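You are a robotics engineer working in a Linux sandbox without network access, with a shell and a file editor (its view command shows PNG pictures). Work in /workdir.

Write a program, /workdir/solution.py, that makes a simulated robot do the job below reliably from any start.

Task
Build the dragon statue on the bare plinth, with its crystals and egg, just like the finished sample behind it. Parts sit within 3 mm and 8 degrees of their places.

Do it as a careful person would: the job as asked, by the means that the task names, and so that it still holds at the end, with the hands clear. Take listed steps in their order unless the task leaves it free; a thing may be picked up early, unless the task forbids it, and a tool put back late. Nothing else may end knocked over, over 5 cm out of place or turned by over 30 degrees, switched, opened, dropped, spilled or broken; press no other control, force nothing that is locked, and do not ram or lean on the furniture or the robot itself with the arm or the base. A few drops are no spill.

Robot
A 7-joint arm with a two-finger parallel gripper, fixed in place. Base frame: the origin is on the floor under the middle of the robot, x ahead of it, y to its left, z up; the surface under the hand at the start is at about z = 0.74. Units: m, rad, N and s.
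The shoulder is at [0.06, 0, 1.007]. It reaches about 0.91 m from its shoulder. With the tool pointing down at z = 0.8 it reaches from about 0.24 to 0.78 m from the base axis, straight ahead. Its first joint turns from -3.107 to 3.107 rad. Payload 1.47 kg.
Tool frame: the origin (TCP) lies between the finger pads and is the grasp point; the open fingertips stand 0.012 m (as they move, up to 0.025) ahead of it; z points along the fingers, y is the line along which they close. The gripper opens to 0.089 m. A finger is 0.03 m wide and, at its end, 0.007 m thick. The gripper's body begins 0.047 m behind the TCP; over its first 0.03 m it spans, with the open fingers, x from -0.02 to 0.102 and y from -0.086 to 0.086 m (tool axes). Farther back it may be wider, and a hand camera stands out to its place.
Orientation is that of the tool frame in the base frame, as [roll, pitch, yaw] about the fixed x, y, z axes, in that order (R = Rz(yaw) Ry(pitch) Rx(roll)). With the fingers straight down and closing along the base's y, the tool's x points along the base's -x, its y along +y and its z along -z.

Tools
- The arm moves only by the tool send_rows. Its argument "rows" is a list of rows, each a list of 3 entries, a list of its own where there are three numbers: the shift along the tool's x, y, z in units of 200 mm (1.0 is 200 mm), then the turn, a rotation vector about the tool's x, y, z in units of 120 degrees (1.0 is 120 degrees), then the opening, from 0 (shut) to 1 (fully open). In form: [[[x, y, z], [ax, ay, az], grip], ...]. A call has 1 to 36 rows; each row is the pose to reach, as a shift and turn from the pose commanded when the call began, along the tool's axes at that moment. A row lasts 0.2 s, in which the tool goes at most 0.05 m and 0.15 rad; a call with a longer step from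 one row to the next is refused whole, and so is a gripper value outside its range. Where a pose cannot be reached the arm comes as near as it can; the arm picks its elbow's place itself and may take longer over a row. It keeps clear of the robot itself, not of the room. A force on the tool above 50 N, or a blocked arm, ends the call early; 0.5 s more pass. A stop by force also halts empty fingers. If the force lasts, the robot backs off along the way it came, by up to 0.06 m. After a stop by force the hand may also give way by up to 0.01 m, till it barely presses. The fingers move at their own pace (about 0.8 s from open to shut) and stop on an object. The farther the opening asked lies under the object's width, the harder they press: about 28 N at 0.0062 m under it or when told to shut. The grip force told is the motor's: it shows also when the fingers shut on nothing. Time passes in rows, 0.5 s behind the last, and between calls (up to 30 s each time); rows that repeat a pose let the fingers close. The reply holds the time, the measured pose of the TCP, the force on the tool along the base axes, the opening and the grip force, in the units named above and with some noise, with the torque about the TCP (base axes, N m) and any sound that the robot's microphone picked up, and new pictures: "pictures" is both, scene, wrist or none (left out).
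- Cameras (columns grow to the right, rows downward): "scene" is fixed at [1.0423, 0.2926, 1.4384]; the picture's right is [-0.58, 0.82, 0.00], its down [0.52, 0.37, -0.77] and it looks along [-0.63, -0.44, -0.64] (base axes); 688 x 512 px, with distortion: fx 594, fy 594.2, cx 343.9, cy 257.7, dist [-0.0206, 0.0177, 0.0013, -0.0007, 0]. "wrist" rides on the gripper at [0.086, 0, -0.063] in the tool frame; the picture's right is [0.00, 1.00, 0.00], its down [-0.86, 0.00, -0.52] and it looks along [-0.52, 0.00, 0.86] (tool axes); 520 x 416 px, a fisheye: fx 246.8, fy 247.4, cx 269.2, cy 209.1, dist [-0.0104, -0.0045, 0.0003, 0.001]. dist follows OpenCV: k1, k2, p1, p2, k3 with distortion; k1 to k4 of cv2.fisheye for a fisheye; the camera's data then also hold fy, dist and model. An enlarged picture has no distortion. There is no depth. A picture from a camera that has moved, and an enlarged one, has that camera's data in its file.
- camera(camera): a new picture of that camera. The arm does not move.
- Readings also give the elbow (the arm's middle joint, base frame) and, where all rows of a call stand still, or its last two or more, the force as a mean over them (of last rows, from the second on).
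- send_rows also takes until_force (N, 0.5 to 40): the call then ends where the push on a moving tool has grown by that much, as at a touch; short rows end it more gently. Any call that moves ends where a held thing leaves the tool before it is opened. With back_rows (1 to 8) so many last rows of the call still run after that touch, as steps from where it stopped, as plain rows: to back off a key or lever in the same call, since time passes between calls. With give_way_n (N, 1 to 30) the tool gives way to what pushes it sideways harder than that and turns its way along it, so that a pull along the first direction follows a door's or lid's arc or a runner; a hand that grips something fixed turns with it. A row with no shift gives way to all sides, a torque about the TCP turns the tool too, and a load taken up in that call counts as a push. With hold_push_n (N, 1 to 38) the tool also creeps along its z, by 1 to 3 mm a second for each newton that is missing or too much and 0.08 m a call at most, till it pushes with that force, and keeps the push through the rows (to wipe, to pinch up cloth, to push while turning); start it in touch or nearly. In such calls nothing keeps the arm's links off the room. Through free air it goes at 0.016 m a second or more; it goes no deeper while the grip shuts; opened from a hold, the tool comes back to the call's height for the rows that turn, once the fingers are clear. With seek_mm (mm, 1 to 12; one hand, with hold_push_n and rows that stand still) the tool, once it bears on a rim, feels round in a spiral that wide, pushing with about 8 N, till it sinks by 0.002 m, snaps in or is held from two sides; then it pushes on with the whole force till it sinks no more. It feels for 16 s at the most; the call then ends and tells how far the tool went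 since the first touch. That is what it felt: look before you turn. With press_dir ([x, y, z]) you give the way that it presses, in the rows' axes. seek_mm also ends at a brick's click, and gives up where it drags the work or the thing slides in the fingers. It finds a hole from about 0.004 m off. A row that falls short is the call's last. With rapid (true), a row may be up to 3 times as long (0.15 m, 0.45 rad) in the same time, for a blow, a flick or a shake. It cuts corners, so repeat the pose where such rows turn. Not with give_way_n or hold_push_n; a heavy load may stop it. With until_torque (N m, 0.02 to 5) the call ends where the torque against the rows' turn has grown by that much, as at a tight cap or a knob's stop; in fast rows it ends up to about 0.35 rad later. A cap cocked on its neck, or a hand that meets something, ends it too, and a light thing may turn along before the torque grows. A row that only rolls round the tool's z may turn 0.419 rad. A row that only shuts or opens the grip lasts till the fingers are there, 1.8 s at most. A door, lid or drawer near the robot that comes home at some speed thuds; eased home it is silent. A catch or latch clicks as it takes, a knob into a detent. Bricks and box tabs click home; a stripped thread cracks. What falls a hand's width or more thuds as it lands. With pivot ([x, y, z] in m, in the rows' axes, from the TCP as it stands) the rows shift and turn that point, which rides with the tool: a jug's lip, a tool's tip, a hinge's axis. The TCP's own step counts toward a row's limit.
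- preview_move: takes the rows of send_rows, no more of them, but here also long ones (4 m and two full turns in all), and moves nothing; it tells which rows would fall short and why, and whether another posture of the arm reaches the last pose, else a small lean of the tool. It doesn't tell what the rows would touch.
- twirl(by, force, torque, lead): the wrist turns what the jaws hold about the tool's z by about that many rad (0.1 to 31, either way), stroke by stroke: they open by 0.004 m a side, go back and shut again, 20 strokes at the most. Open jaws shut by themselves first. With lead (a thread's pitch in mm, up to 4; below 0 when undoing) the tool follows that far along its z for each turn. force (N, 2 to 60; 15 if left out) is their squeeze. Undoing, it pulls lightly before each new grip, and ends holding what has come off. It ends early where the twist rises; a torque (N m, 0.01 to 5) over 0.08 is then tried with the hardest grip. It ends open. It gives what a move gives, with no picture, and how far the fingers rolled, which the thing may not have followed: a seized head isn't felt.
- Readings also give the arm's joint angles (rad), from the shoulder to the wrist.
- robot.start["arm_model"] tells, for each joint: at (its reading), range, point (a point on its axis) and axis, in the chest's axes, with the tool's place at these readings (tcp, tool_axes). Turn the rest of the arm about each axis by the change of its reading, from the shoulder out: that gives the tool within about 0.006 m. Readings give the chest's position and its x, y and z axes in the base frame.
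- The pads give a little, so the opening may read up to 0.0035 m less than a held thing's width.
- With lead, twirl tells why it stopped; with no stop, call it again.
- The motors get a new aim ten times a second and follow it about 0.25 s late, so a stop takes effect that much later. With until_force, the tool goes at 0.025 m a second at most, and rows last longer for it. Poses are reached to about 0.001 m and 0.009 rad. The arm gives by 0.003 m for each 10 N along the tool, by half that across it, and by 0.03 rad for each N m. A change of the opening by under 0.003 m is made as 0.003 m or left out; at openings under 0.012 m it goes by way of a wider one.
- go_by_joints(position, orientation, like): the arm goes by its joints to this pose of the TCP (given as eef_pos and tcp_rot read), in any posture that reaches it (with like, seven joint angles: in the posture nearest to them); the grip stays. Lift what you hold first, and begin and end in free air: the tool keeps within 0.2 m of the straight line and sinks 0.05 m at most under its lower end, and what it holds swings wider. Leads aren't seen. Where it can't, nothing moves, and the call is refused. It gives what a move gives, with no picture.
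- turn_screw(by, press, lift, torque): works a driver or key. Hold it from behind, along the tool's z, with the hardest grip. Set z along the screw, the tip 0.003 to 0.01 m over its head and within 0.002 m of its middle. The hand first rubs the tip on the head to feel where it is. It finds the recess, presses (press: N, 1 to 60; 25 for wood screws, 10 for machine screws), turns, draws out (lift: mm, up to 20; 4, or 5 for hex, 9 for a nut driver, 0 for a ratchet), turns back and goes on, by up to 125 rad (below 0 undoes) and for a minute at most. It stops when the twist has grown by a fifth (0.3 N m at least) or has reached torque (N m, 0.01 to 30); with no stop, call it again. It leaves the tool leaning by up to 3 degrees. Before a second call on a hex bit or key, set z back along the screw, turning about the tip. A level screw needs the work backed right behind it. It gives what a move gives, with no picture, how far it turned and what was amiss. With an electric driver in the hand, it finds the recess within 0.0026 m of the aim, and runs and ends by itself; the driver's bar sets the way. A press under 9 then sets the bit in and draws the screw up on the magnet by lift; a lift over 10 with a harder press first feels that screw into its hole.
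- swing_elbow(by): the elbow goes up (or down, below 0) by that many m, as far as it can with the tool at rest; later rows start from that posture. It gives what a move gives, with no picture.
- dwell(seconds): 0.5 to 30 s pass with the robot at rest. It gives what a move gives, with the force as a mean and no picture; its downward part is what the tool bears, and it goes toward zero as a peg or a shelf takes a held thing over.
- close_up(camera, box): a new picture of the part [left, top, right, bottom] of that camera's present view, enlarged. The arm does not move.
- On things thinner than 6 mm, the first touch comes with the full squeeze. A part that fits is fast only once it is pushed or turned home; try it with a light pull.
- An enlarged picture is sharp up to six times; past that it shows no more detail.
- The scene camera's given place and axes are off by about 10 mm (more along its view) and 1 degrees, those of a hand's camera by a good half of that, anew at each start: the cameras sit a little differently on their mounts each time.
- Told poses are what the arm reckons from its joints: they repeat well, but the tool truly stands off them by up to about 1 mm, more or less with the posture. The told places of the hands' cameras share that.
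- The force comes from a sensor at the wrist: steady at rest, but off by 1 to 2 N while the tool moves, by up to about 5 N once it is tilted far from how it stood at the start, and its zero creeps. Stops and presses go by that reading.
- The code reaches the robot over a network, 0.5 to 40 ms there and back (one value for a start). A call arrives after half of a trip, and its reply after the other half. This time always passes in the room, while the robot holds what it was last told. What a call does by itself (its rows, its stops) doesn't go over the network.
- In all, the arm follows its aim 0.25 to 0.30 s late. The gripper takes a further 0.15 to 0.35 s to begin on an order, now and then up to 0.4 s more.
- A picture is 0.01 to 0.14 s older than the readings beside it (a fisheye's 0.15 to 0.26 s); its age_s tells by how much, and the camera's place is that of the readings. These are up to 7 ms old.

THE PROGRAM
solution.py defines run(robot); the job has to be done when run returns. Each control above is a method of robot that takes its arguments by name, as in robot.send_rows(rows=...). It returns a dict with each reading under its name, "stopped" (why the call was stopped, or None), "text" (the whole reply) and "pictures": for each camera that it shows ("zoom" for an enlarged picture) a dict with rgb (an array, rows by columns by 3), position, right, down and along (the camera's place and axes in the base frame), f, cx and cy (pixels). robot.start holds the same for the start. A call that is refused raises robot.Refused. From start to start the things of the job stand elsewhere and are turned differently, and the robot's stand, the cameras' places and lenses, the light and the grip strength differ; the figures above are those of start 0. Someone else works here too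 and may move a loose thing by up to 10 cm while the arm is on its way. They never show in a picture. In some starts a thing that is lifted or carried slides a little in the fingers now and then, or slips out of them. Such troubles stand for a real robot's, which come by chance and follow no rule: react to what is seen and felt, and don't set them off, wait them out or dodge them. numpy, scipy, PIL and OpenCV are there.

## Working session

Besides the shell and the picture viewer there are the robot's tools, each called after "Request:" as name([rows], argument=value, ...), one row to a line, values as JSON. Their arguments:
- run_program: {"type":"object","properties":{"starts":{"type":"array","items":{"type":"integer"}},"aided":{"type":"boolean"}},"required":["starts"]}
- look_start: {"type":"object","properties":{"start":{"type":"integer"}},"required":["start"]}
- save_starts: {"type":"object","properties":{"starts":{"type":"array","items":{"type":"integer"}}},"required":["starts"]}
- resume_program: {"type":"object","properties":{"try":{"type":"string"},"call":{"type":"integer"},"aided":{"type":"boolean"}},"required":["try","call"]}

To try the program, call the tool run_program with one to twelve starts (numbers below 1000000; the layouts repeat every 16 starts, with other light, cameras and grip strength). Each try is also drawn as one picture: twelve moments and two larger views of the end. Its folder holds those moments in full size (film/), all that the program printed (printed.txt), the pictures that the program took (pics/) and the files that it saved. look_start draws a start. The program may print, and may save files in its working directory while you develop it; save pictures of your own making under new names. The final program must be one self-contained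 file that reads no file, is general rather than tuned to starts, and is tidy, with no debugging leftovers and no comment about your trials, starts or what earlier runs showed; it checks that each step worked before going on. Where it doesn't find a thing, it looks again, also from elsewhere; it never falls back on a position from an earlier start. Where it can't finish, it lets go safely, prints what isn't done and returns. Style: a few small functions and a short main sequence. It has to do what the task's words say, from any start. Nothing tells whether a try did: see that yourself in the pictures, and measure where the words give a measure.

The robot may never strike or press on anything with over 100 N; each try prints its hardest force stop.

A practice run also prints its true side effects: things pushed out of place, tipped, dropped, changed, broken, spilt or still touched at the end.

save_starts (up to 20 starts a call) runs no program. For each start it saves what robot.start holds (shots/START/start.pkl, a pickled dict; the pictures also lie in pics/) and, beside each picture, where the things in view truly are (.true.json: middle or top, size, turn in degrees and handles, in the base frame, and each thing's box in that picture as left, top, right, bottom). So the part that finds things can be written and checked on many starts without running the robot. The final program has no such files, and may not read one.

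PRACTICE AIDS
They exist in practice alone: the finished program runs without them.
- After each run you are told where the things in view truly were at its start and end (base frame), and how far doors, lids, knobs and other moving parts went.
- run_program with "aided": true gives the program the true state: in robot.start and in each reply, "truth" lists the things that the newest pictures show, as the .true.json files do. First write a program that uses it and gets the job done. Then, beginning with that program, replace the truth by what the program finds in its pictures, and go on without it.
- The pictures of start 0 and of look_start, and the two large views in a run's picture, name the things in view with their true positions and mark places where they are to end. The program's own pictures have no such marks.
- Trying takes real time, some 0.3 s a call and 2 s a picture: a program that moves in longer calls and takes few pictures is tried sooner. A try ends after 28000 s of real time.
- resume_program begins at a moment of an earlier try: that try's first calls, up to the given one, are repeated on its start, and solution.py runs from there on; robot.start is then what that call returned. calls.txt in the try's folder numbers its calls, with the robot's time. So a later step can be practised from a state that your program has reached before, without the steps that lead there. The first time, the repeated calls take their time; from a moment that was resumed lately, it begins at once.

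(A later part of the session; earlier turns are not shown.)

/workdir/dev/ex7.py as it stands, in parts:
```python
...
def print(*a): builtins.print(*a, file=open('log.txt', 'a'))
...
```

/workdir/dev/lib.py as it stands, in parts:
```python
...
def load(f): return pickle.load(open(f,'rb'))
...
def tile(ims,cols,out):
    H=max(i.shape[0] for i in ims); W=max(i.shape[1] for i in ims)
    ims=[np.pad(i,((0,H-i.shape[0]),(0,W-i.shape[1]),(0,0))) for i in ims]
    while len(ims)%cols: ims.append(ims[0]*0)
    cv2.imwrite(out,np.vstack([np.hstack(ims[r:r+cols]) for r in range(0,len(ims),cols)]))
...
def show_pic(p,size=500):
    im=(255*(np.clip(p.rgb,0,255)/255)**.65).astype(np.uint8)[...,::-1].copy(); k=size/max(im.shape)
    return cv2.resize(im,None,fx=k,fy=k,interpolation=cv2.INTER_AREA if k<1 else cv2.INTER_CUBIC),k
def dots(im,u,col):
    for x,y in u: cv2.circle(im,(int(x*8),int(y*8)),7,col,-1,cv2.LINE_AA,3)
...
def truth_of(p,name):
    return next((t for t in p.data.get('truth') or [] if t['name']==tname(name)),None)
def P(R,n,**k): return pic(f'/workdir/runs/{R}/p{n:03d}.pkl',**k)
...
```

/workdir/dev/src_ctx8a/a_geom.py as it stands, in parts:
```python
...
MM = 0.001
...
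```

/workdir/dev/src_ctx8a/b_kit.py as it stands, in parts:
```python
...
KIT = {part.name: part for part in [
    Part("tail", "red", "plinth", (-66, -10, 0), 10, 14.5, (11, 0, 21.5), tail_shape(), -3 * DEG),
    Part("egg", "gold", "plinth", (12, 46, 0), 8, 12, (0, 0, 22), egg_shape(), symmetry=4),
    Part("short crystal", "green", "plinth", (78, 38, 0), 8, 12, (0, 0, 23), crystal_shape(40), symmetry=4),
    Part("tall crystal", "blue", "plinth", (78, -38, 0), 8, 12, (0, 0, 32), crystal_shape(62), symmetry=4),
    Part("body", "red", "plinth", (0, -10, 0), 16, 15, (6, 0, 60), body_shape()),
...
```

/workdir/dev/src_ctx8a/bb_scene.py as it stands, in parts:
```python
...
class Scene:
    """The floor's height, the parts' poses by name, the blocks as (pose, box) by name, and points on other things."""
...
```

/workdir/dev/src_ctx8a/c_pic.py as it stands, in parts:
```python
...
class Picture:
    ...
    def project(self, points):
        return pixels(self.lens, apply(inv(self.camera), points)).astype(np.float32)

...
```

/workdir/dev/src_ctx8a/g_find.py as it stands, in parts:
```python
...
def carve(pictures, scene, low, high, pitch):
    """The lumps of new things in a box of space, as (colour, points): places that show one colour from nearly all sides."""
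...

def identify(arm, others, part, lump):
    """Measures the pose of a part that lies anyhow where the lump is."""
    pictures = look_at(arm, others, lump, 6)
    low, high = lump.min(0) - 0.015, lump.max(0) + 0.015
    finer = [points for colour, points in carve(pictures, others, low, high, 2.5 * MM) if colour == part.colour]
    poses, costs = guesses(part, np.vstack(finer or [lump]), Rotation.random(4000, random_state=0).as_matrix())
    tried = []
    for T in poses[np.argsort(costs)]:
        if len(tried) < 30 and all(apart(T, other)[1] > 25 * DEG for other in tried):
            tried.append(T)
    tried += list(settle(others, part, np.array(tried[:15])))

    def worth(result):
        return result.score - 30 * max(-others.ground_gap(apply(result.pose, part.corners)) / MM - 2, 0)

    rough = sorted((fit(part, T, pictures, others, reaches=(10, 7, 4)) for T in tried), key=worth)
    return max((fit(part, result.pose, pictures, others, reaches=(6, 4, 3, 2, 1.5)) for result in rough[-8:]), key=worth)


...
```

Request:
run_program(starts=[100,101,102,103,104,105,106,107,108,109])

```text
start 100: the program ran to its end; ended at 1095 s after 690 calls; force stops 0; side effects: none; picture: runs/024_start100/film.png
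truly, at the start (base frame, m): dragon body middle [0.435, 0.062, 0.803], turned -90.0 degrees; dragon tail middle [0.433, -0.319, 0.793], turned -90.0 degrees; tall crystal middle [0.43, -0.43, 0.799], turned -90.0 degrees; short crystal middle [0.53, 0.15, 0.788], turned -90.0 degrees; dragon egg middle [0.43, 0.155, 0.785], turned -90.0 degrees; right dragon wing middle [0.611, -0.346, 0.817], turned -90.0 degrees; left dragon wing middle [0.614, 0.084, 0.817], turned -90.0 degrees; dragon neck middle [0.528, -0.41, 0.792], turned 0.0 degrees; dragon head middle [0.52, 0.046, 0.79], turned -90.0 degrees; bare dragon plinth middle [0.54, -0.14, 0.77], turned -90.0 degrees; figurine board middle [0.52, -0.14, 0.764], turned -90.0 degrees; red patch plug middle [0.602, 0.264, 0.747], turned 180.0 degrees
truly, at the end (base frame, m): dragon body middle [0.55, -0.138, 0.813], turned -91.0 degrees; dragon tail middle [0.534, -0.217, 0.803], turned -90.0 degrees; tall crystal middle [0.578, -0.063, 0.809], turned -90.0 degrees; short crystal middle [0.502, -0.063, 0.798], turned -90.0 degrees; dragon egg middle [0.494, -0.128, 0.795], turned -92.0 degrees; right dragon wing middle [0.586, -0.185, 0.899], turned -91.0 degrees; left dragon wing middle [0.513, -0.184, 0.899], turned -91.0 degrees; dragon neck middle [0.55, -0.117, 0.876], turned -90.0 degrees; dragon head middle [0.55, -0.106, 0.924], turned -89.0 degrees; bare dragon plinth middle [0.54, -0.14, 0.77], turned -90.0 degrees; figurine board middle [0.52, -0.14, 0.764], turned -90.0 degrees; sample dragon statue middle [0.786, -0.042, 0.841], turned -84.0 degrees
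truly, parts that move: reel deck zero button slides from 0 (shut) to 2 (open) mm: -0 at the start, -0 to -0 on the way, -0 at the end; reel deck wind button slides from 0 (shut) to 2 (open) mm: -0 at the start, -0 to -0 on the way, -0 at the end; reel deck rewind button slides from 0 (shut) to 2 (open) mm: -0 at the start, -0 to -0 on the way, -0 at the end; reel deck play button slides from 0 (shut) to 2 (open) mm: -0 at the start, -0 to -0 on the way, -0 at the end; reel deck stop button slides from 0 (shut) to 2 (open) mm: -0 at the start, -0 to -0 on the way, -0 at the end
The statue is built.

start 101: the program ran to its end; ended at 1282 s after 792 calls; force stops 0; side effects: none; picture: runs/024_start101/film.png
truly, at the start (base frame, m): dragon body middle [0.535, 0.012, 0.803], turned -90.0 degrees; dragon tail middle [0.533, -0.369, 0.793], turned -90.0 degrees; tall crystal middle [0.53, -0.48, 0.799], turned -90.0 degrees; short crystal middle [0.63, 0.1, 0.788], turned -90.0 degrees; dragon egg middle [0.53, 0.105, 0.785], turned -90.0 degrees; right dragon wing middle [0.711, -0.396, 0.817], turned -90.0 degrees; left dragon wing middle [0.713, 0.034, 0.817], turned -90.0 degrees; dragon neck middle [0.628, -0.46, 0.792], turned 0.0 degrees; dragon head middle [0.62, -0.005, 0.79], turned -90.0 degrees; reel deck rewind button middle [0.44, 0.475, 0.894], slid to -0.0 (shut 0.0, open 0.002); reel deck wind button middle [0.482, 0.475, 0.894], slid to -0.0 (shut 0.0, open 0.002); red patch plug middle [0.702, 0.214, 0.747], turned 180.0 degrees; reel deck play button middle [0.524, 0.475, 0.894], slid to -0.0 (shut 0.0, open 0.002); reel deck stop button middle [0.566, 0.475, 0.894], slid to -0.0 (shut 0.0, open 0.002); reel deck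 zero button middle [0.608, 0.475, 0.894], slid to -0.0 (shut 0.0, open 0.002); bare dragon plinth middle [0.64, -0.19, 0.77], turned -90.0 degrees
truly, at the end (base frame, m): dragon body middle [0.651, -0.188, 0.813], turned -91.0 degrees; dragon tail middle [0.633, -0.265, 0.803], turned -90.0 degrees; tall crystal middle [0.679, -0.112, 0.809], turned -90.0 degrees; short crystal middle [0.602, -0.112, 0.798], turned -90.0 degrees; dragon egg middle [0.595, -0.178, 0.795], turned -90.0 degrees; right dragon wing middle [0.686, -0.234, 0.899], turned -91.0 degrees; left dragon wing middle [0.614, -0.234, 0.899], turned -91.0 degrees; dragon neck middle [0.651, -0.167, 0.876], turned -91.0 degrees; dragon head middle [0.651, -0.156, 0.924], turned -91.0 degrees; bare dragon plinth middle [0.64, -0.19, 0.77], turned -90.0 degrees; figurine board middle [0.62, -0.19, 0.764], turned -90.0 degrees
truly, parts that move: reel deck rewind button slides from 0 (shut) to 2 (open) mm: -0 at the start, -0 to -0 on the way, -0 at the end; reel deck wind button slides from 0 (shut) to 2 (open) mm: -0 at the start, -0 to -0 on the way, -0 at the end; reel deck play button slides from 0 (shut) to 2 (open) mm: -0 at the start, -0 to -0 on the way, -0 at the end; reel deck stop button slides from 0 (shut) to 2 (open) mm: -0 at the start, -0 to -0 on the way, -0 at the end; reel deck zero button slides from 0 (shut) to 2 (open) mm: -0 at the start, -0 to -0 on the way, -0 at the end
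The statue is built.

start 102: the program ran to its end; ended at 1537 s after 851 calls; force stops 0; side effects: none; picture: runs/024_start102/film.png
truly, at the start (base frame, m): dragon body middle [0.485, 0.012, 0.803], turned -90.0 degrees; dragon tail middle [0.483, -0.369, 0.793], turned -90.0 degrees; tall crystal middle [0.48, -0.48, 0.799], turned -90.0 degrees; short crystal middle [0.58, 0.1, 0.788], turned -90.0 degrees; dragon egg middle [0.48, 0.105, 0.785], turned -90.0 degrees; right dragon wing middle [0.661, -0.396, 0.817], turned -90.0 degrees; left dragon wing middle [0.663, 0.034, 0.817], turned -90.0 degrees; dragon neck middle [0.578, -0.46, 0.792], turned 0.0 degrees; dragon head middle [0.57, -0.005, 0.79], turned -90.0 degrees; bare dragon plinth middle [0.59, -0.19, 0.77], turned -90.0 degrees; figurine board middle [0.57, -0.19, 0.764], turned -90.0 degrees; red patch plug middle [0.652, 0.214, 0.747], turned 180.0 degrees; sample dragon statue middle [0.836, -0.032, 0.841], turned -92.0 degrees; red patch plug middle [0.738, 0.214, 0.747], turned 180.0 degrees
truly, at the end (base frame, m): dragon body middle [0.484, -0.071, 0.793], turned 84.0 degrees; dragon tail middle [0.583, -0.266, 0.803], turned -90.0 degrees; tall crystal middle [0.628, -0.113, 0.809], turned -90.0 degrees; short crystal middle [0.552, -0.113, 0.798], turned -90.0 degrees; dragon egg middle [0.544, -0.178, 0.795], turned -90.0 degrees; right dragon wing middle [0.662, -0.396, 0.817], turned -90.0 degrees; left dragon wing middle [0.663, 0.034, 0.817], turned -90.0 degrees; dragon neck middle [0.578, -0.46, 0.792], turned 0.0 degrees; dragon head middle [0.57, -0.005, 0.79], turned -90.0 degrees; bare dragon plinth middle [0.59, -0.19, 0.77], turned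 -90.0 degrees; figurine board middle [0.57, -0.19, 0.764], turned -90.0 degrees; sample dragon statue middle [0.836, -0.032, 0.841], turned -92.0 degrees
truly, parts that move: reel deck zero button slides from 0 (shut) to 2 (open) mm: -0 at the start, -0 to -0 on the way, -0 at the end; reel deck stop button slides from 0 (shut) to 2 (open) mm: -0 at the start, -0 to -0 on the way, -0 at the end; reel deck play button slides from 0 (shut) to 2 (open) mm: -0 at the start, -0 to -0 on the way, -0 at the end
Not in place: body, neck, right wing, left wing, head

start 103: the program ran to its end; ended at 1031 s after 625 calls; force stops 0; side effects: none; picture: runs/024_start103/film.png
truly, at the start (base frame, m): dragon body middle [0.535, 0.012, 0.803], turned -90.0 degrees; dragon tail middle [0.533, -0.369, 0.793], turned -90.0 degrees; tall crystal middle [0.53, -0.48, 0.799], turned -90.0 degrees; short crystal middle [0.63, 0.1, 0.788], turned -90.0 degrees; dragon egg middle [0.53, 0.105, 0.785], turned -90.0 degrees; right dragon wing middle [0.711, -0.396, 0.817], turned -90.0 degrees; left dragon wing middle [0.713, 0.034, 0.817], turned -90.0 degrees; dragon neck middle [0.628, -0.46, 0.792], turned 0.0 degrees; dragon head middle [0.62, -0.005, 0.79], turned -90.0 degrees; reel deck rewind button middle [0.44, 0.475, 0.894], slid to -0.0 (shut 0.0, open 0.002); reel deck wind button middle [0.482, 0.475, 0.894], slid to -0.0 (shut 0.0, open 0.002); reel deck play button middle [0.524, 0.475, 0.894], slid to -0.0 (shut 0.0, open 0.002); reel deck stop button middle [0.566, 0.475, 0.894], slid to -0.0 (shut 0.0, open 0.002); reel deck speed knob middle [0.195, 0.475, 0.9], turned to 0.0 degrees (shut 0.0, open 60.0); reel deck power switch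 middle [0.135, 0.475, 0.903], turned to -0.0 degrees (shut 0.0, open 44.0); red patch plug middle [0.702, 0.214, 0.747], turned 180.0 degrees
truly, at the end (base frame, m): dragon body middle [0.65, -0.188, 0.813], turned -90.0 degrees; dragon tail middle [0.633, -0.265, 0.803], turned -90.0 degrees; tall crystal middle [0.678, -0.112, 0.809], turned -90.0 degrees; short crystal middle [0.602, -0.112, 0.798], turned -90.0 degrees; dragon egg middle [0.594, -0.179, 0.795], turned -90.0 degrees; right dragon wing middle [0.686, -0.235, 0.899], turned -90.0 degrees; left dragon wing middle [0.613, -0.234, 0.899], turned -90.0 degrees; dragon neck middle [0.65, -0.168, 0.876], turned -89.0 degrees; dragon head middle [0.65, -0.156, 0.924], turned -92.0 degrees; bare dragon plinth middle [0.64, -0.19, 0.77], turned -90.0 degrees; figurine board middle [0.62, -0.19, 0.764], turned -90.0 degrees
truly, parts that move: reel deck rewind button slides from 0 (shut) to 2 (open) mm: -0 at the start, -0 to -0 on the way, -0 at the end; reel deck wind button slides from 0 (shut) to 2 (open) mm: -0 at the start, -0 to -0 on the way, -0 at the end; reel deck play button slides from 0 (shut) to 2 (open) mm: -0 at the start, -0 to -0 on the way, -0 at the end; reel deck stop button slides from 0 (shut) to 2 (open) mm: -0 at the start, -0 to -0 on the way, -0 at the end; reel deck speed knob turns from 0 (shut) to 60 (open) degrees: 0 at the start, 0 to 0 on the way, 0 at the end; reel deck power switch turns from 0 (shut) to 44 (open) degrees: -0 at the start, -0 to -0 on the way, -0 at the end; reel deck zero button slides from 0 (shut) to 2 (open) mm: -0 at the start, -0 to -0 on the way, -0 at the end
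The statue is built.

start 104: the program ran to its end; ended at 1058 s after 631 calls; force stops 0; side effects: none; picture: runs/024_start104/film.png
truly, at the start (base frame, m): dragon body middle [0.535, 0.012, 0.803], turned -90.0 degrees; dragon tail middle [0.533, -0.369, 0.793], turned -90.0 degrees; tall crystal middle [0.53, -0.48, 0.799], turned -90.0 degrees; short crystal middle [0.63, 0.1, 0.788], turned -90.0 degrees; dragon egg middle [0.53, 0.105, 0.785], turned -90.0 degrees; right dragon wing middle [0.712, -0.396, 0.817], turned -90.0 degrees; left dragon wing middle [0.713, 0.034, 0.817], turned -90.0 degrees; dragon neck middle [0.628, -0.46, 0.792], turned 0.0 degrees; dragon head middle [0.62, -0.004, 0.79], turned -90.0 degrees
truly, at the end (base frame, m): dragon body middle [0.651, -0.188, 0.813], turned -91.0 degrees; dragon tail middle [0.634, -0.265, 0.803], turned -90.0 degrees; tall crystal middle [0.679, -0.112, 0.809], turned -90.0 degrees; short crystal middle [0.603, -0.112, 0.798], turned -90.0 degrees; dragon egg middle [0.595, -0.178, 0.795], turned -90.0 degrees; right dragon wing middle [0.686, -0.234, 0.899], turned -91.0 degrees; left dragon wing middle [0.615, -0.233, 0.899], turned -91.0 degrees; dragon neck middle [0.651, -0.167, 0.876], turned -91.0 degrees; dragon head middle [0.652, -0.156, 0.924], turned -91.0 degrees; bare dragon plinth middle [0.64, -0.19, 0.77], turned -90.0 degrees; figurine board middle [0.62, -0.19, 0.764], turned -90.0 degrees
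The statue is built.

start 105: the program ran to its end; ended at 1046 s after 629 calls; force stops 0; side effects: none; picture: runs/024_start105/film.png
truly, at the start (base frame, m): dragon body middle [0.585, 0.012, 0.803], turned -90.0 degrees; dragon tail middle [0.583, -0.369, 0.793], turned -90.0 degrees; tall crystal middle [0.58, -0.48, 0.799], turned -90.0 degrees; short crystal middle [0.68, 0.1, 0.788], turned -90.0 degrees; dragon egg middle [0.58, 0.105, 0.785], turned -90.0 degrees; right dragon wing middle [0.761, -0.396, 0.817], turned -90.0 degrees; left dragon wing middle [0.763, 0.034, 0.817], turned -90.0 degrees; dragon neck middle [0.678, -0.46, 0.792], turned 0.0 degrees; dragon head middle [0.67, -0.005, 0.79], turned -90.0 degrees; reel deck rewind button middle [0.49, 0.475, 0.894], slid to -0.0 (shut 0.0, open 0.002); reel deck wind button middle [0.532, 0.475, 0.894], slid to -0.0 (shut 0.0, open 0.002)
truly, at the end (base frame, m): dragon body middle [0.7, -0.188, 0.813], turned -90.0 degrees; dragon tail middle [0.684, -0.267, 0.803], turned -90.0 degrees; tall crystal middle [0.728, -0.112, 0.809], turned -90.0 degrees; short crystal middle [0.653, -0.113, 0.798], turned -90.0 degrees; dragon egg middle [0.645, -0.178, 0.795], turned -90.0 degrees; right dragon wing middle [0.737, -0.234, 0.899], turned -90.0 degrees; left dragon wing middle [0.665, -0.234, 0.899], turned -90.0 degrees; dragon neck middle [0.7, -0.167, 0.876], turned -90.0 degrees; dragon head middle [0.7, -0.156, 0.924], turned -92.0 degrees; bare dragon plinth middle [0.69, -0.19, 0.77], turned -90.0 degrees; figurine board middle [0.67, -0.19, 0.764], turned -90.0 degrees
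truly, parts that move: reel deck rewind button slides from 0 (shut) to 2 (open) mm: -0 at the start, -0 to -0 on the way, -0 at the end; reel deck wind button slides from 0 (shut) to 2 (open) mm: -0 at the start, -0 to -0 on the way, -0 at the end; reel deck stop button slides from 0 (shut) to 2 (open) mm: -0 at the start, -0 to -0 on the way, -0 at the end; reel deck zero button slides from 0 (shut) to 2 (open) mm: -0 at the start, -0 to -0 on the way, -0 at the end
The statue is built.

start 106: the program ran to its end; ended at 1051 s after 653 calls; force stops 0; side effects: none; picture: runs/024_start106/film.png
truly, at the start (base frame, m): dragon body middle [0.535, 0.062, 0.803], turned -90.0 degrees; dragon tail middle [0.533, -0.319, 0.793], turned -90.0 degrees; tall crystal middle [0.53, -0.43, 0.799], turned -90.0 degrees; short crystal middle [0.63, 0.15, 0.788], turned -90.0 degrees; dragon egg middle [0.53, 0.155, 0.785], turned -90.0 degrees; right dragon wing middle [0.711, -0.346, 0.817], turned -90.0 degrees; left dragon wing middle [0.714, 0.084, 0.817], turned -90.0 degrees; dragon neck middle [0.628, -0.41, 0.792], turned 0.0 degrees; dragon head middle [0.62, 0.045, 0.79], turned -90.0 degrees; reel deck rewind button middle [0.44, 0.525, 0.894], slid to -0.0 (shut 0.0, open 0.002); reel deck wind button middle [0.482, 0.525, 0.894], slid to -0.0 (shut 0.0, open 0.002); reel deck speed knob middle [0.195, 0.525, 0.9], turned to 0.0 degrees (shut 0.0, open 60.0)
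truly, at the end (base frame, m): dragon body middle [0.65, -0.138, 0.813], turned -90.0 degrees; dragon tail middle [0.634, -0.216, 0.803], turned -90.0 degrees; tall crystal middle [0.678, -0.063, 0.809], turned -90.0 degrees; short crystal middle [0.602, -0.063, 0.798], turned -90.0 degrees; dragon egg middle [0.594, -0.129, 0.795], turned -90.0 degrees; right dragon wing middle [0.686, -0.184, 0.899], turned -90.0 degrees; left dragon wing middle [0.614, -0.184, 0.899], turned -90.0 degrees; dragon neck middle [0.65, -0.118, 0.876], turned -90.0 degrees; dragon head middle [0.65, -0.106, 0.924], turned -90.0 degrees; bare dragon plinth middle [0.64, -0.14, 0.77], turned -90.0 degrees; figurine board middle [0.62, -0.14, 0.764], turned -90.0 degrees
truly, parts that move: reel deck rewind button slides from 0 (shut) to 2 (open) mm: -0 at the start, -0 to -0 on the way, -0 at the end; reel deck wind button slides from 0 (shut) to 2 (open) mm: -0 at the start, -0 to -0 on the way, -0 at the end; reel deck speed knob turns from 0 (shut) to 60 (open) degrees: 0 at the start, 0 to 0 on the way, 0 at the end
The statue is built.

start 107: the program ran to its end; ended at 1027 s after 628 calls; force stops 0; side effects: none; picture: runs/024_start107/film.png
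truly, at the start (base frame, m): dragon body middle [0.485, 0.012, 0.803], turned -90.0 degrees; dragon tail middle [0.483, -0.369, 0.793], turned -90.0 degrees; tall crystal middle [0.48, -0.48, 0.799], turned -90.0 degrees; short crystal middle [0.58, 0.1, 0.788], turned -90.0 degrees; dragon egg middle [0.48, 0.105, 0.785], turned -90.0 degrees; right dragon wing middle [0.662, -0.396, 0.817], turned -90.0 degrees; left dragon wing middle [0.663, 0.034, 0.817], turned -90.0 degrees; dragon neck middle [0.578, -0.46, 0.792], turned 0.0 degrees; dragon head middle [0.57, -0.004, 0.79], turned -90.0 degrees; bare dragon plinth middle [0.59, -0.19, 0.77], turned -90.0 degrees; figurine board middle [0.57, -0.19, 0.764], turned -90.0 degrees
truly, at the end (base frame, m): dragon body middle [0.6, -0.188, 0.813], turned -90.0 degrees; dragon tail middle [0.583, -0.265, 0.803], turned -90.0 degrees; tall crystal middle [0.628, -0.112, 0.809], turned -90.0 degrees; short crystal middle [0.552, -0.112, 0.798], turned -90.0 degrees; dragon egg middle [0.544, -0.178, 0.795], turned -90.0 degrees; right dragon wing middle [0.636, -0.234, 0.899], turned -90.0 degrees; left dragon wing middle [0.563, -0.234, 0.899], turned -90.0 degrees; dragon neck middle [0.599, -0.167, 0.876], turned -90.0 degrees; dragon head middle [0.599, -0.155, 0.924], turned -90.0 degrees; bare dragon plinth middle [0.59, -0.19, 0.77], turned -90.0 degrees; figurine board middle [0.57, -0.19, 0.764], turned -90.0 degrees
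The statue is built.

start 108: the program ran to its end; ended at 1044 s after 630 calls; force stops 0; side effects: none; picture: runs/024_start108/film.png
truly, at the start (base frame, m): dragon body middle [0.585, 0.012, 0.803], turned -90.0 degrees; dragon tail middle [0.583, -0.369, 0.793], turned -90.0 degrees; tall crystal middle [0.58, -0.48, 0.799], turned -90.0 degrees; short crystal middle [0.68, 0.1, 0.788], turned -90.0 degrees; dragon egg middle [0.58, 0.105, 0.785], turned -90.0 degrees; right dragon wing middle [0.762, -0.396, 0.817], turned -90.0 degrees; left dragon wing middle [0.763, 0.034, 0.817], turned -90.0 degrees; dragon neck middle [0.678, -0.46, 0.792], turned 0.0 degrees; dragon head middle [0.67, -0.004, 0.79], turned -90.0 degrees
truly, at the end (base frame, m): dragon body middle [0.7, -0.188, 0.813], turned -90.0 degrees; dragon tail middle [0.684, -0.265, 0.803], turned -90.0 degrees; tall crystal middle [0.729, -0.112, 0.809], turned -90.0 degrees; short crystal middle [0.653, -0.112, 0.798], turned -91.0 degrees; dragon egg middle [0.645, -0.178, 0.795], turned -90.0 degrees; right dragon wing middle [0.736, -0.234, 0.899], turned -91.0 degrees; left dragon wing middle [0.664, -0.233, 0.899], turned -90.0 degrees; dragon neck middle [0.701, -0.167, 0.876], turned -91.0 degrees; dragon head middle [0.701, -0.155, 0.924], turned -90.0 degrees; bare dragon plinth middle [0.69, -0.19, 0.77], turned -90.0 degrees; figurine board middle [0.67, -0.19, 0.764], turned -90.0 degrees
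The statue is built.

start 109: the program ran to its end; ended at 1027 s after 629 calls; force stops 0; side effects: none; picture: runs/024_start109/film.png
truly, at the start (base frame, m): dragon body middle [0.535, 0.012, 0.803], turned -90.0 degrees; dragon tail middle [0.533, -0.369, 0.793], turned -90.0 degrees; tall crystal middle [0.53, -0.48, 0.799], turned -90.0 degrees; short crystal middle [0.63, 0.1, 0.788], turned -90.0 degrees; dragon egg middle [0.53, 0.105, 0.785], turned -90.0 degrees; right dragon wing middle [0.711, -0.396, 0.817], turned -90.0 degrees; left dragon wing middle [0.713, 0.034, 0.817], turned -90.0 degrees; dragon neck middle [0.628, -0.46, 0.792], turned 0.0 degrees; dragon head middle [0.62, -0.005, 0.79], turned -90.0 degrees; reel deck rewind button middle [0.44, 0.475, 0.894], slid to -0.0 (shut 0.0, open 0.002); reel deck wind button middle [0.482, 0.475, 0.894], slid to -0.0 (shut 0.0, open 0.002); reel deck play button middle [0.524, 0.475, 0.894], slid to -0.0 (shut 0.0, open 0.002); reel deck stop button middle [0.566, 0.475, 0.894], slid to -0.0 (shut 0.0, open 0.002); red patch plug middle [0.702, 0.214, 0.747], turned 180.0 degrees; reel deck zero button middle [0.608, 0.475, 0.894], slid to -0.0 (shut 0.0, open 0.002); reel deck speed knob middle [0.195, 0.475, 0.9], turned to 0.0 degrees (shut 0.0, open 60.0)
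truly, at the end (base frame, m): dragon body middle [0.65, -0.188, 0.813], turned -90.0 degrees; dragon tail middle [0.633, -0.266, 0.803], turned -90.0 degrees; tall crystal middle [0.678, -0.112, 0.809], turned -90.0 degrees; short crystal middle [0.602, -0.112, 0.798], turned -90.0 degrees; dragon egg middle [0.594, -0.178, 0.795], turned -90.0 degrees; right dragon wing middle [0.686, -0.234, 0.899], turned -90.0 degrees; left dragon wing middle [0.614, -0.234, 0.899], turned -90.0 degrees; dragon neck middle [0.65, -0.167, 0.876], turned -90.0 degrees; dragon head middle [0.65, -0.156, 0.924], turned -92.0 degrees; bare dragon plinth middle [0.64, -0.19, 0.77], turned -90.0 degrees; figurine board middle [0.62, -0.19, 0.764], turned -90.0 degrees
truly, parts that move: reel deck rewind button slides from 0 (shut) to 2 (open) mm: -0 at the start, -0 to -0 on the way, -0 at the end; reel deck wind button slides from 0 (shut) to 2 (open) mm: -0 at the start, -0 to -0 on the way, -0 at the end; reel deck play button slides from 0 (shut) to 2 (open) mm: -0 at the start, -0 to -0 on the way, -0 at the end; reel deck stop button slides from 0 (shut) to 2 (open) mm: -0 at the start, -0 to -0 on the way, -0 at the end; reel deck zero button slides from 0 (shut) to 2 (open) mm: -0 at the start, -0 to -0 on the way, -0 at the end; reel deck speed knob turns from 0 (shut) to 60 (open) degrees: 0 at the start, 0 to 0 on the way, 0 at the end
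The statue is built.
```

View /workdir/runs/024_start102/film.png

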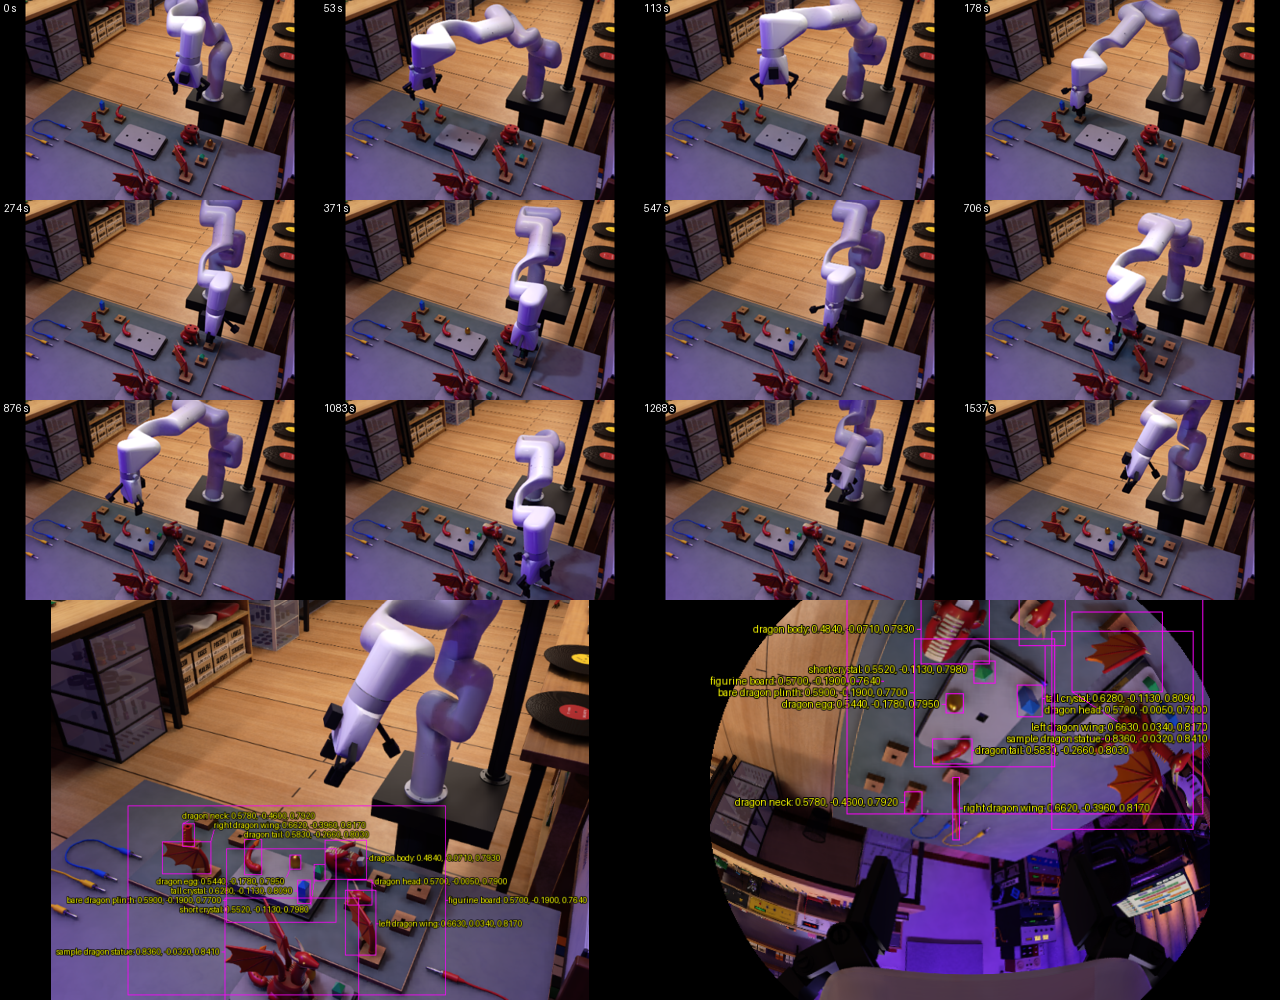

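```bash
cd /workdir; cp solution.py dev/solution_run024.py; ls runs/024_start102 runs/024_start102/pics | head -30; ls runs/024_start102/pics | wc -l; sed -n 1,5p runs/024_start102/calls.txt | cut -c1-250; grep -n -i "left the tool\|thud\|stopped" runs/024_start102/calls.txt | cut -c1-220 | head -40
```

```text
runs/024_start102:
calls.txt
film
film.png
pics
printed.txt
solution.py

runs/024_start102/pics:
000_scene.json
000_scene.png
000_wrist.json
000_wrist.png
006_wrist.json
006_wrist.png
009_zoom.json
009_zoom.png
013_zoom.json
013_zoom.png
017_zoom.json
017_zoom.png
020_zoom.json
020_zoom.png
025_zoom.json
025_zoom.png
029_zoom.json
029_zoom.png
033_wrist.json
033_wrist.png
036_wrist.json
484
1 1.0 s send_rows
2 4.8 s go_by_joints
3 5.5 s send_rows
4 6.5 s dwell
5 6.5 s camera
```

```bash
cd /workdir && grep -h "identify" runs/023_start7*/log.txt | wc -l; for d in runs/023_start7*; do grep "identify" $d/log.txt | awk -v d=${d: -2} '{print d, $0}' | sed -E 's/identify //; s/\[ *([-0-9.]+) +([-0-9.]+) +([-0-9.]+) *\] yaw [-0-9]+/\1,\2,\3/; s/true yaw [^ ]+//; s/ +/ /g' | cut -c1-130; done | awk '{s=0; for(i=1;i<=NF;i++) if($i ~ /^0\.[0-9][0-9]$/){s=$i;break}; if (s<0.62) print}' | head -70
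```

```text
106
70 2125.0 right wing 0.32 598.8,-435.5,774.2 tilt 99.3 | err [ 7.5 -3.7 -4.3] tilt 92 age 0 p296 k29 (21.9s)
71 1017.1 egg 0.22 467.7,-251.6,776.2 tilt 87.7 | err [-397.8 -12.5 23.6] tilt 104 age 0 p166 k12 (6.1s)
71 2420.9 left wing 0.33 633.8,-148.6,912.2 tilt 171.3 | err [59.7 65.1 85.3] tilt 98 age 0 p373 k32 (22.5s)
72 2035.0 body 0.26 583.8,-33.6,777.6 tilt 45.4 | err [7. 4.4 8.7] tilt 83 age 0 p312 k28 (22.3s)
72 2142.7 body 0.29 562.2,-27.9,769.1 tilt 19.4 | err [-3.4 9.7 5.2] tilt 83 age 0 p330 k29 (18.8s)
72 2184.5 body 0.27 722.8,263.9,780.6 tilt 98.1 | err [149.1 286.2 -15.5] tilt 83 age 0 p336 k30 (17.1s)
72 2223.8 body 0.34 818.7,188.9,786.5 tilt 107.9 | err [274.4 260.5 -12.4] tilt 83 age 0 p342 k31 (17.2s)
73 469.2 tail 0.39 829.2,204.2,769. tilt 116.9 | err [563.4 194.6 751.1] tilt 59 age 0 p85 k3 (12.6s)
73 509.6 tail 0.38 745.4,206.7,759.2 tilt 132.2 | err [473.5 197.1 744.5] tilt 59 age 0 p91 k4 (12.6s)
73 2953.4 left wing 0.42 842.9,287.,748.5 tilt 101.5 | err [354.5 476.2 778. ] tilt 91 age 0 p456 k38 (19.8s)
73 2996.8 left wing 0.44 694.5,177.2,760. tilt 99.6 | err [236. 472.5 750.3] tilt 91 age 0 p462 k39 (15.1s)
74 2353.7 right wing 0.25 843.3,-228.8,743.7 tilt 77.9 | err [-55.8 -41.9 3.5] tilt 91 age 0 p367 k34 (18.5s)
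74 2904.1 left wing 0.47 700.6,315.4,752.9 tilt 103.5 | err [1372.2 33.7 769.2] tilt 91 age 32 p459 k41 (18.5s)
74 3801.0 head 0.55 619.4,18.6,787.6 tilt 90.9 | err [-0.8 0.7 -8. ] tilt 0 age 0 p603 k65 (9.8s)
75 2572.9 right wing 0.27 709.2,-353.9,777.1 tilt 97.5 | err [13.3 0.9 -4.2] tilt 70 age 0 p390 k35 (24.1s)
76 283.8 tail 0.39 826.8,194.2,772.1 tilt 116.4 | err [1059.4 1123.8 748.6] tilt 141 age 0 p57 k1 (11.7s)
76 322.9 tail 0.36 752.7,202.5,769.3 tilt 94.9 | err [ 978.9 1133.7 750.7] tilt 141 age 0 p63 k2 (10.9s)
76 483.4 egg 0.25 464.2,-309.2,759.5 tilt 99.7 | err [-120.9 -179.2 -11.4] tilt 104 age 0 p90 k4 (7.5s)
76 841.4 egg 0.24 480.6,-288.,956. tilt 93.7 | err [-163.7 -29.7 158.3] tilt 104 age 0 p141 k11 (7.9s)
76 2177.6 right wing 0.56 684.3,-174.6,840.4 tilt 112.8 | err [-3.6 -6.6 -9.9] tilt 46 age 0 p340 k32 (18.8s)
76 2403.8 right wing 0.57 598.,-171.6,776.4 tilt 43.7 | err [-5.2 -2.9 -5.6] tilt 46 age 0 p376 k35 (18.9s)
76 3482.8 head 0.53 682.9,-56.5,763.1 tilt 66.5 | err [ 1.8 -5.6 -2.3] tilt 90 age 0 p535 k51 (10.9s)
77 951.4 egg 0.00 489.4,-275.4,767.2 tilt 88.1 | err [-145.1 -225.2 -1.4] tilt 104 age 0 p161 k13 (7.1s)
77 2185.1 right wing 0.33 755.1,-306.3,764.5 tilt 84.0 | err [-0.3 -8. -2.4] tilt 82 age 0 p338 k31 (21.0s)
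77 2973.7 left wing 0.40 620.4,-166.,827.7 tilt 118.7 | err [118.5 43.7 63.6] tilt 118 age 0 p466 k41 (15.1s)
77 3077.5 left wing 0.44 598.7,-134.5,835.6 tilt 82.8 | err [ 71. -14.2 102.1] tilt 118 age 0 p484 k42 (17.2s)
77 3117.2 left wing 0.49 684.2,170.,743.2 tilt 88.9 | err [134.5 384.8 -22.7] tilt 118 age 0 p490 k43 (20.6s)
77 3159.6 left wing 0.35 766.1,181.9,765.8 tilt 108.6 | err [246.1 400.4 -16.5] tilt 118 age 0 p496 k44 (20.8s)
```

```bash
cd /workdir && python3 dev/sumy.py '023*' body,egg,head | cut -c1-420
```

```text
70 egg @517: L.93 DROP GONE I.88t138 [board 9>44 w24 r3] P H.90 down L.89t104 [stand 54>50 w24 r2] P H.84 >s49 in L.94 [g] P H.86 >g in L.94 OK
70 head @3368: L.91 DROP GONE I.85t55 [goal 27>55 w10 r8] Px0.0 L.89t66 [stand 18>51 w23 r8] Px4.1 L.86t59 [board 36>25 w26 r5] Px6.5 L.34t63! I.86t90 [board 18>20 w39 r3] P H.88 down L.82t90 FAIL
71 egg @917: L.87 DROP GONE I.22t88! LOST
72 egg @877: L.67 DROP GONE I.85t104 [stand 54>50 w24 r2] P H.88 >s47 in L.85 [g] P H.80 >g in L.94 OK
72 body @1945: L.90 DROP GONE I.26t45! I.29t19! I.27t98! I.34t108! LOST
73 egg @556: L.91 DROP GONE I.88t125 [board 18>19 w24 r1] P H.85 down L.07t88! I.74t99 [stand 45>54 w24 r2] P H.81 >b34 down L.18t88! I.89t104 [board 0>15 w24 r1] P H.82 down L.87t103 [stand 54>49 w24 r2] P REF H.89 >s49 REF in L.88 FAIL
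73 head @3044: L.89 H.82 >g DROP LOST
74 egg @570: L.95 H.90 >g DROP I.87t105 [stand 54>52 w23 r4] P REF H.80 >s50 REF inX left GONE I.91t104 [stand 54>50 w24 r2] P H.81 >s50 REF in L.94 [g] P H.91 >g in L.94 OK
74 head @2953: L.90 DROP GONE I.87t38 [stand 9>31 w36 r4] P H.37! H.35! >s31 inX H.31! H.27! >s31 inX H.26! H.28! >g31 inX H.28! H.30! >g31 inX H.33! H.32! >b27 down L.54t41! I.88t91 [board 0>17 w44 r4] P H.88 down L.94t90 [stand 45>48 w63 r7] P H.85 >s49 REF left inX left GONE I.55t91! I.91 [g] P H.92 >g in L.85 OK
75 egg @812: L.92 DROP GONE LOST
75 head @3048: L.90 DROP GONE I.87t36 [stand 0>36 w36 r4] P H.93 >s29 in L.90 [g] P H.91 >g in L.93 OK
76 egg @366: L.81 H.89 >g DROP I.25t100! I.81t105 [board 0>14 w24 r1] P H.87 down L.89t103 [stand 54>49 w24 r2] P REF H.93 >s49 inX left GONE I.24t94! I.88t103 [stand 54>49 w24 r2] P REF H.93 >s49 REF inX left GONE I.82t101 [stand 54>50 w19 r8] P left I.91t104 FAIL
76 head @3379: L.87 DROP GONE I.53t66! I.82t90 [board 18>3 w43 r4] P H.78 down L.83t89 [stand 45>48 w63 r8] P H.89 >s48 in L.79 [g] P H.88 >g in L.85 OK
77 egg @854: L.92 DROP GONE I.00t88! I.89t105 [board 18>15 w43 r5] P H.90 down L.90t104 [stand 54>49 w23 r3] P H.86 >s50 REF in L.93 [g] P H.83 >g27 in L.94 OK
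77 head @3212: L.90 [g] Px39.5 L.92 DROP GONE I.90t44 [stand 9>51 w14 r6] P H.86 >s51 in L.92 [g] P H.90 >g in L.82 OK
```

```bash
cd /workdir && cat > dev/t40.py <<'E'
exec(open('/workdir/dev/lib.py').read())
import sys
ims=[]
for R,k in [a.split(':') for a in sys.argv[1:]]:
    R=os.path.basename(glob.glob(f'runs/{R}')[0]); d=NS(**load(f'runs/{R}/k{int(k):03d}_identify.pkl')); part=KIT[d.part]; others=Scene(**d.others)
    pics=[P(R,n) for n in range(d.n-5,d.n+1)]
    low,high=d.lump.min(0)-.015,d.lump.max(0)+.015
    finer=[p for c,p in carve(pics,others,low,high,2.5*MM) if c==part.colour]
    print(R,k,len(d.lump),np.ptp(d.lump,axis=0)/MM,[len(f) for f in finer],len(part.inside),truth_of(pics[-1],d.part)['centre'],d.lump.mean(0))
    for p in pics:
        im,s=show_pic(p,230)
        if finer: dots(im,p.project(np.vstack(finer)[::9])*s,(0,255,0))
        ims.append(im)
tile(ims,6,'v/t40.png')
E
python3 dev/t40.py '023*72:28' '023*70:29' '023*75:35' '023*77:31' '023*74:34' '023*77:41'
```

```text
023_start72 28 7390 [100. 112. 140.] [28261] 12815 [0.56, -0.048, 0.791] [ 0.56 -0.04  0.79]
023_start70 29 802 [96. 72. 88.] [2795] 1981 [0.639, -0.468, 0.771] [ 0.66 -0.45  0.76]
023_start75 35 149 [76. 32. 72.] [1785] 1981 [0.636, -0.363, 0.783] [ 0.61 -0.39  0.77]
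023_start77 31 2204 [124.  84. 108.] [7378] 1981 [0.698, -0.316, 0.774] [ 0.71 -0.34  0.77]
023_start74 34 482 [24. 96. 68.] [1804] 1981 [0.875, -0.242, 0.746] [ 0.83 -0.24  0.76]
023_start77 41 647 [80. 28. 68.] [2769] 1911 [0.531, -0.159, 0.78] [ 0.54 -0.13  0.77]
```

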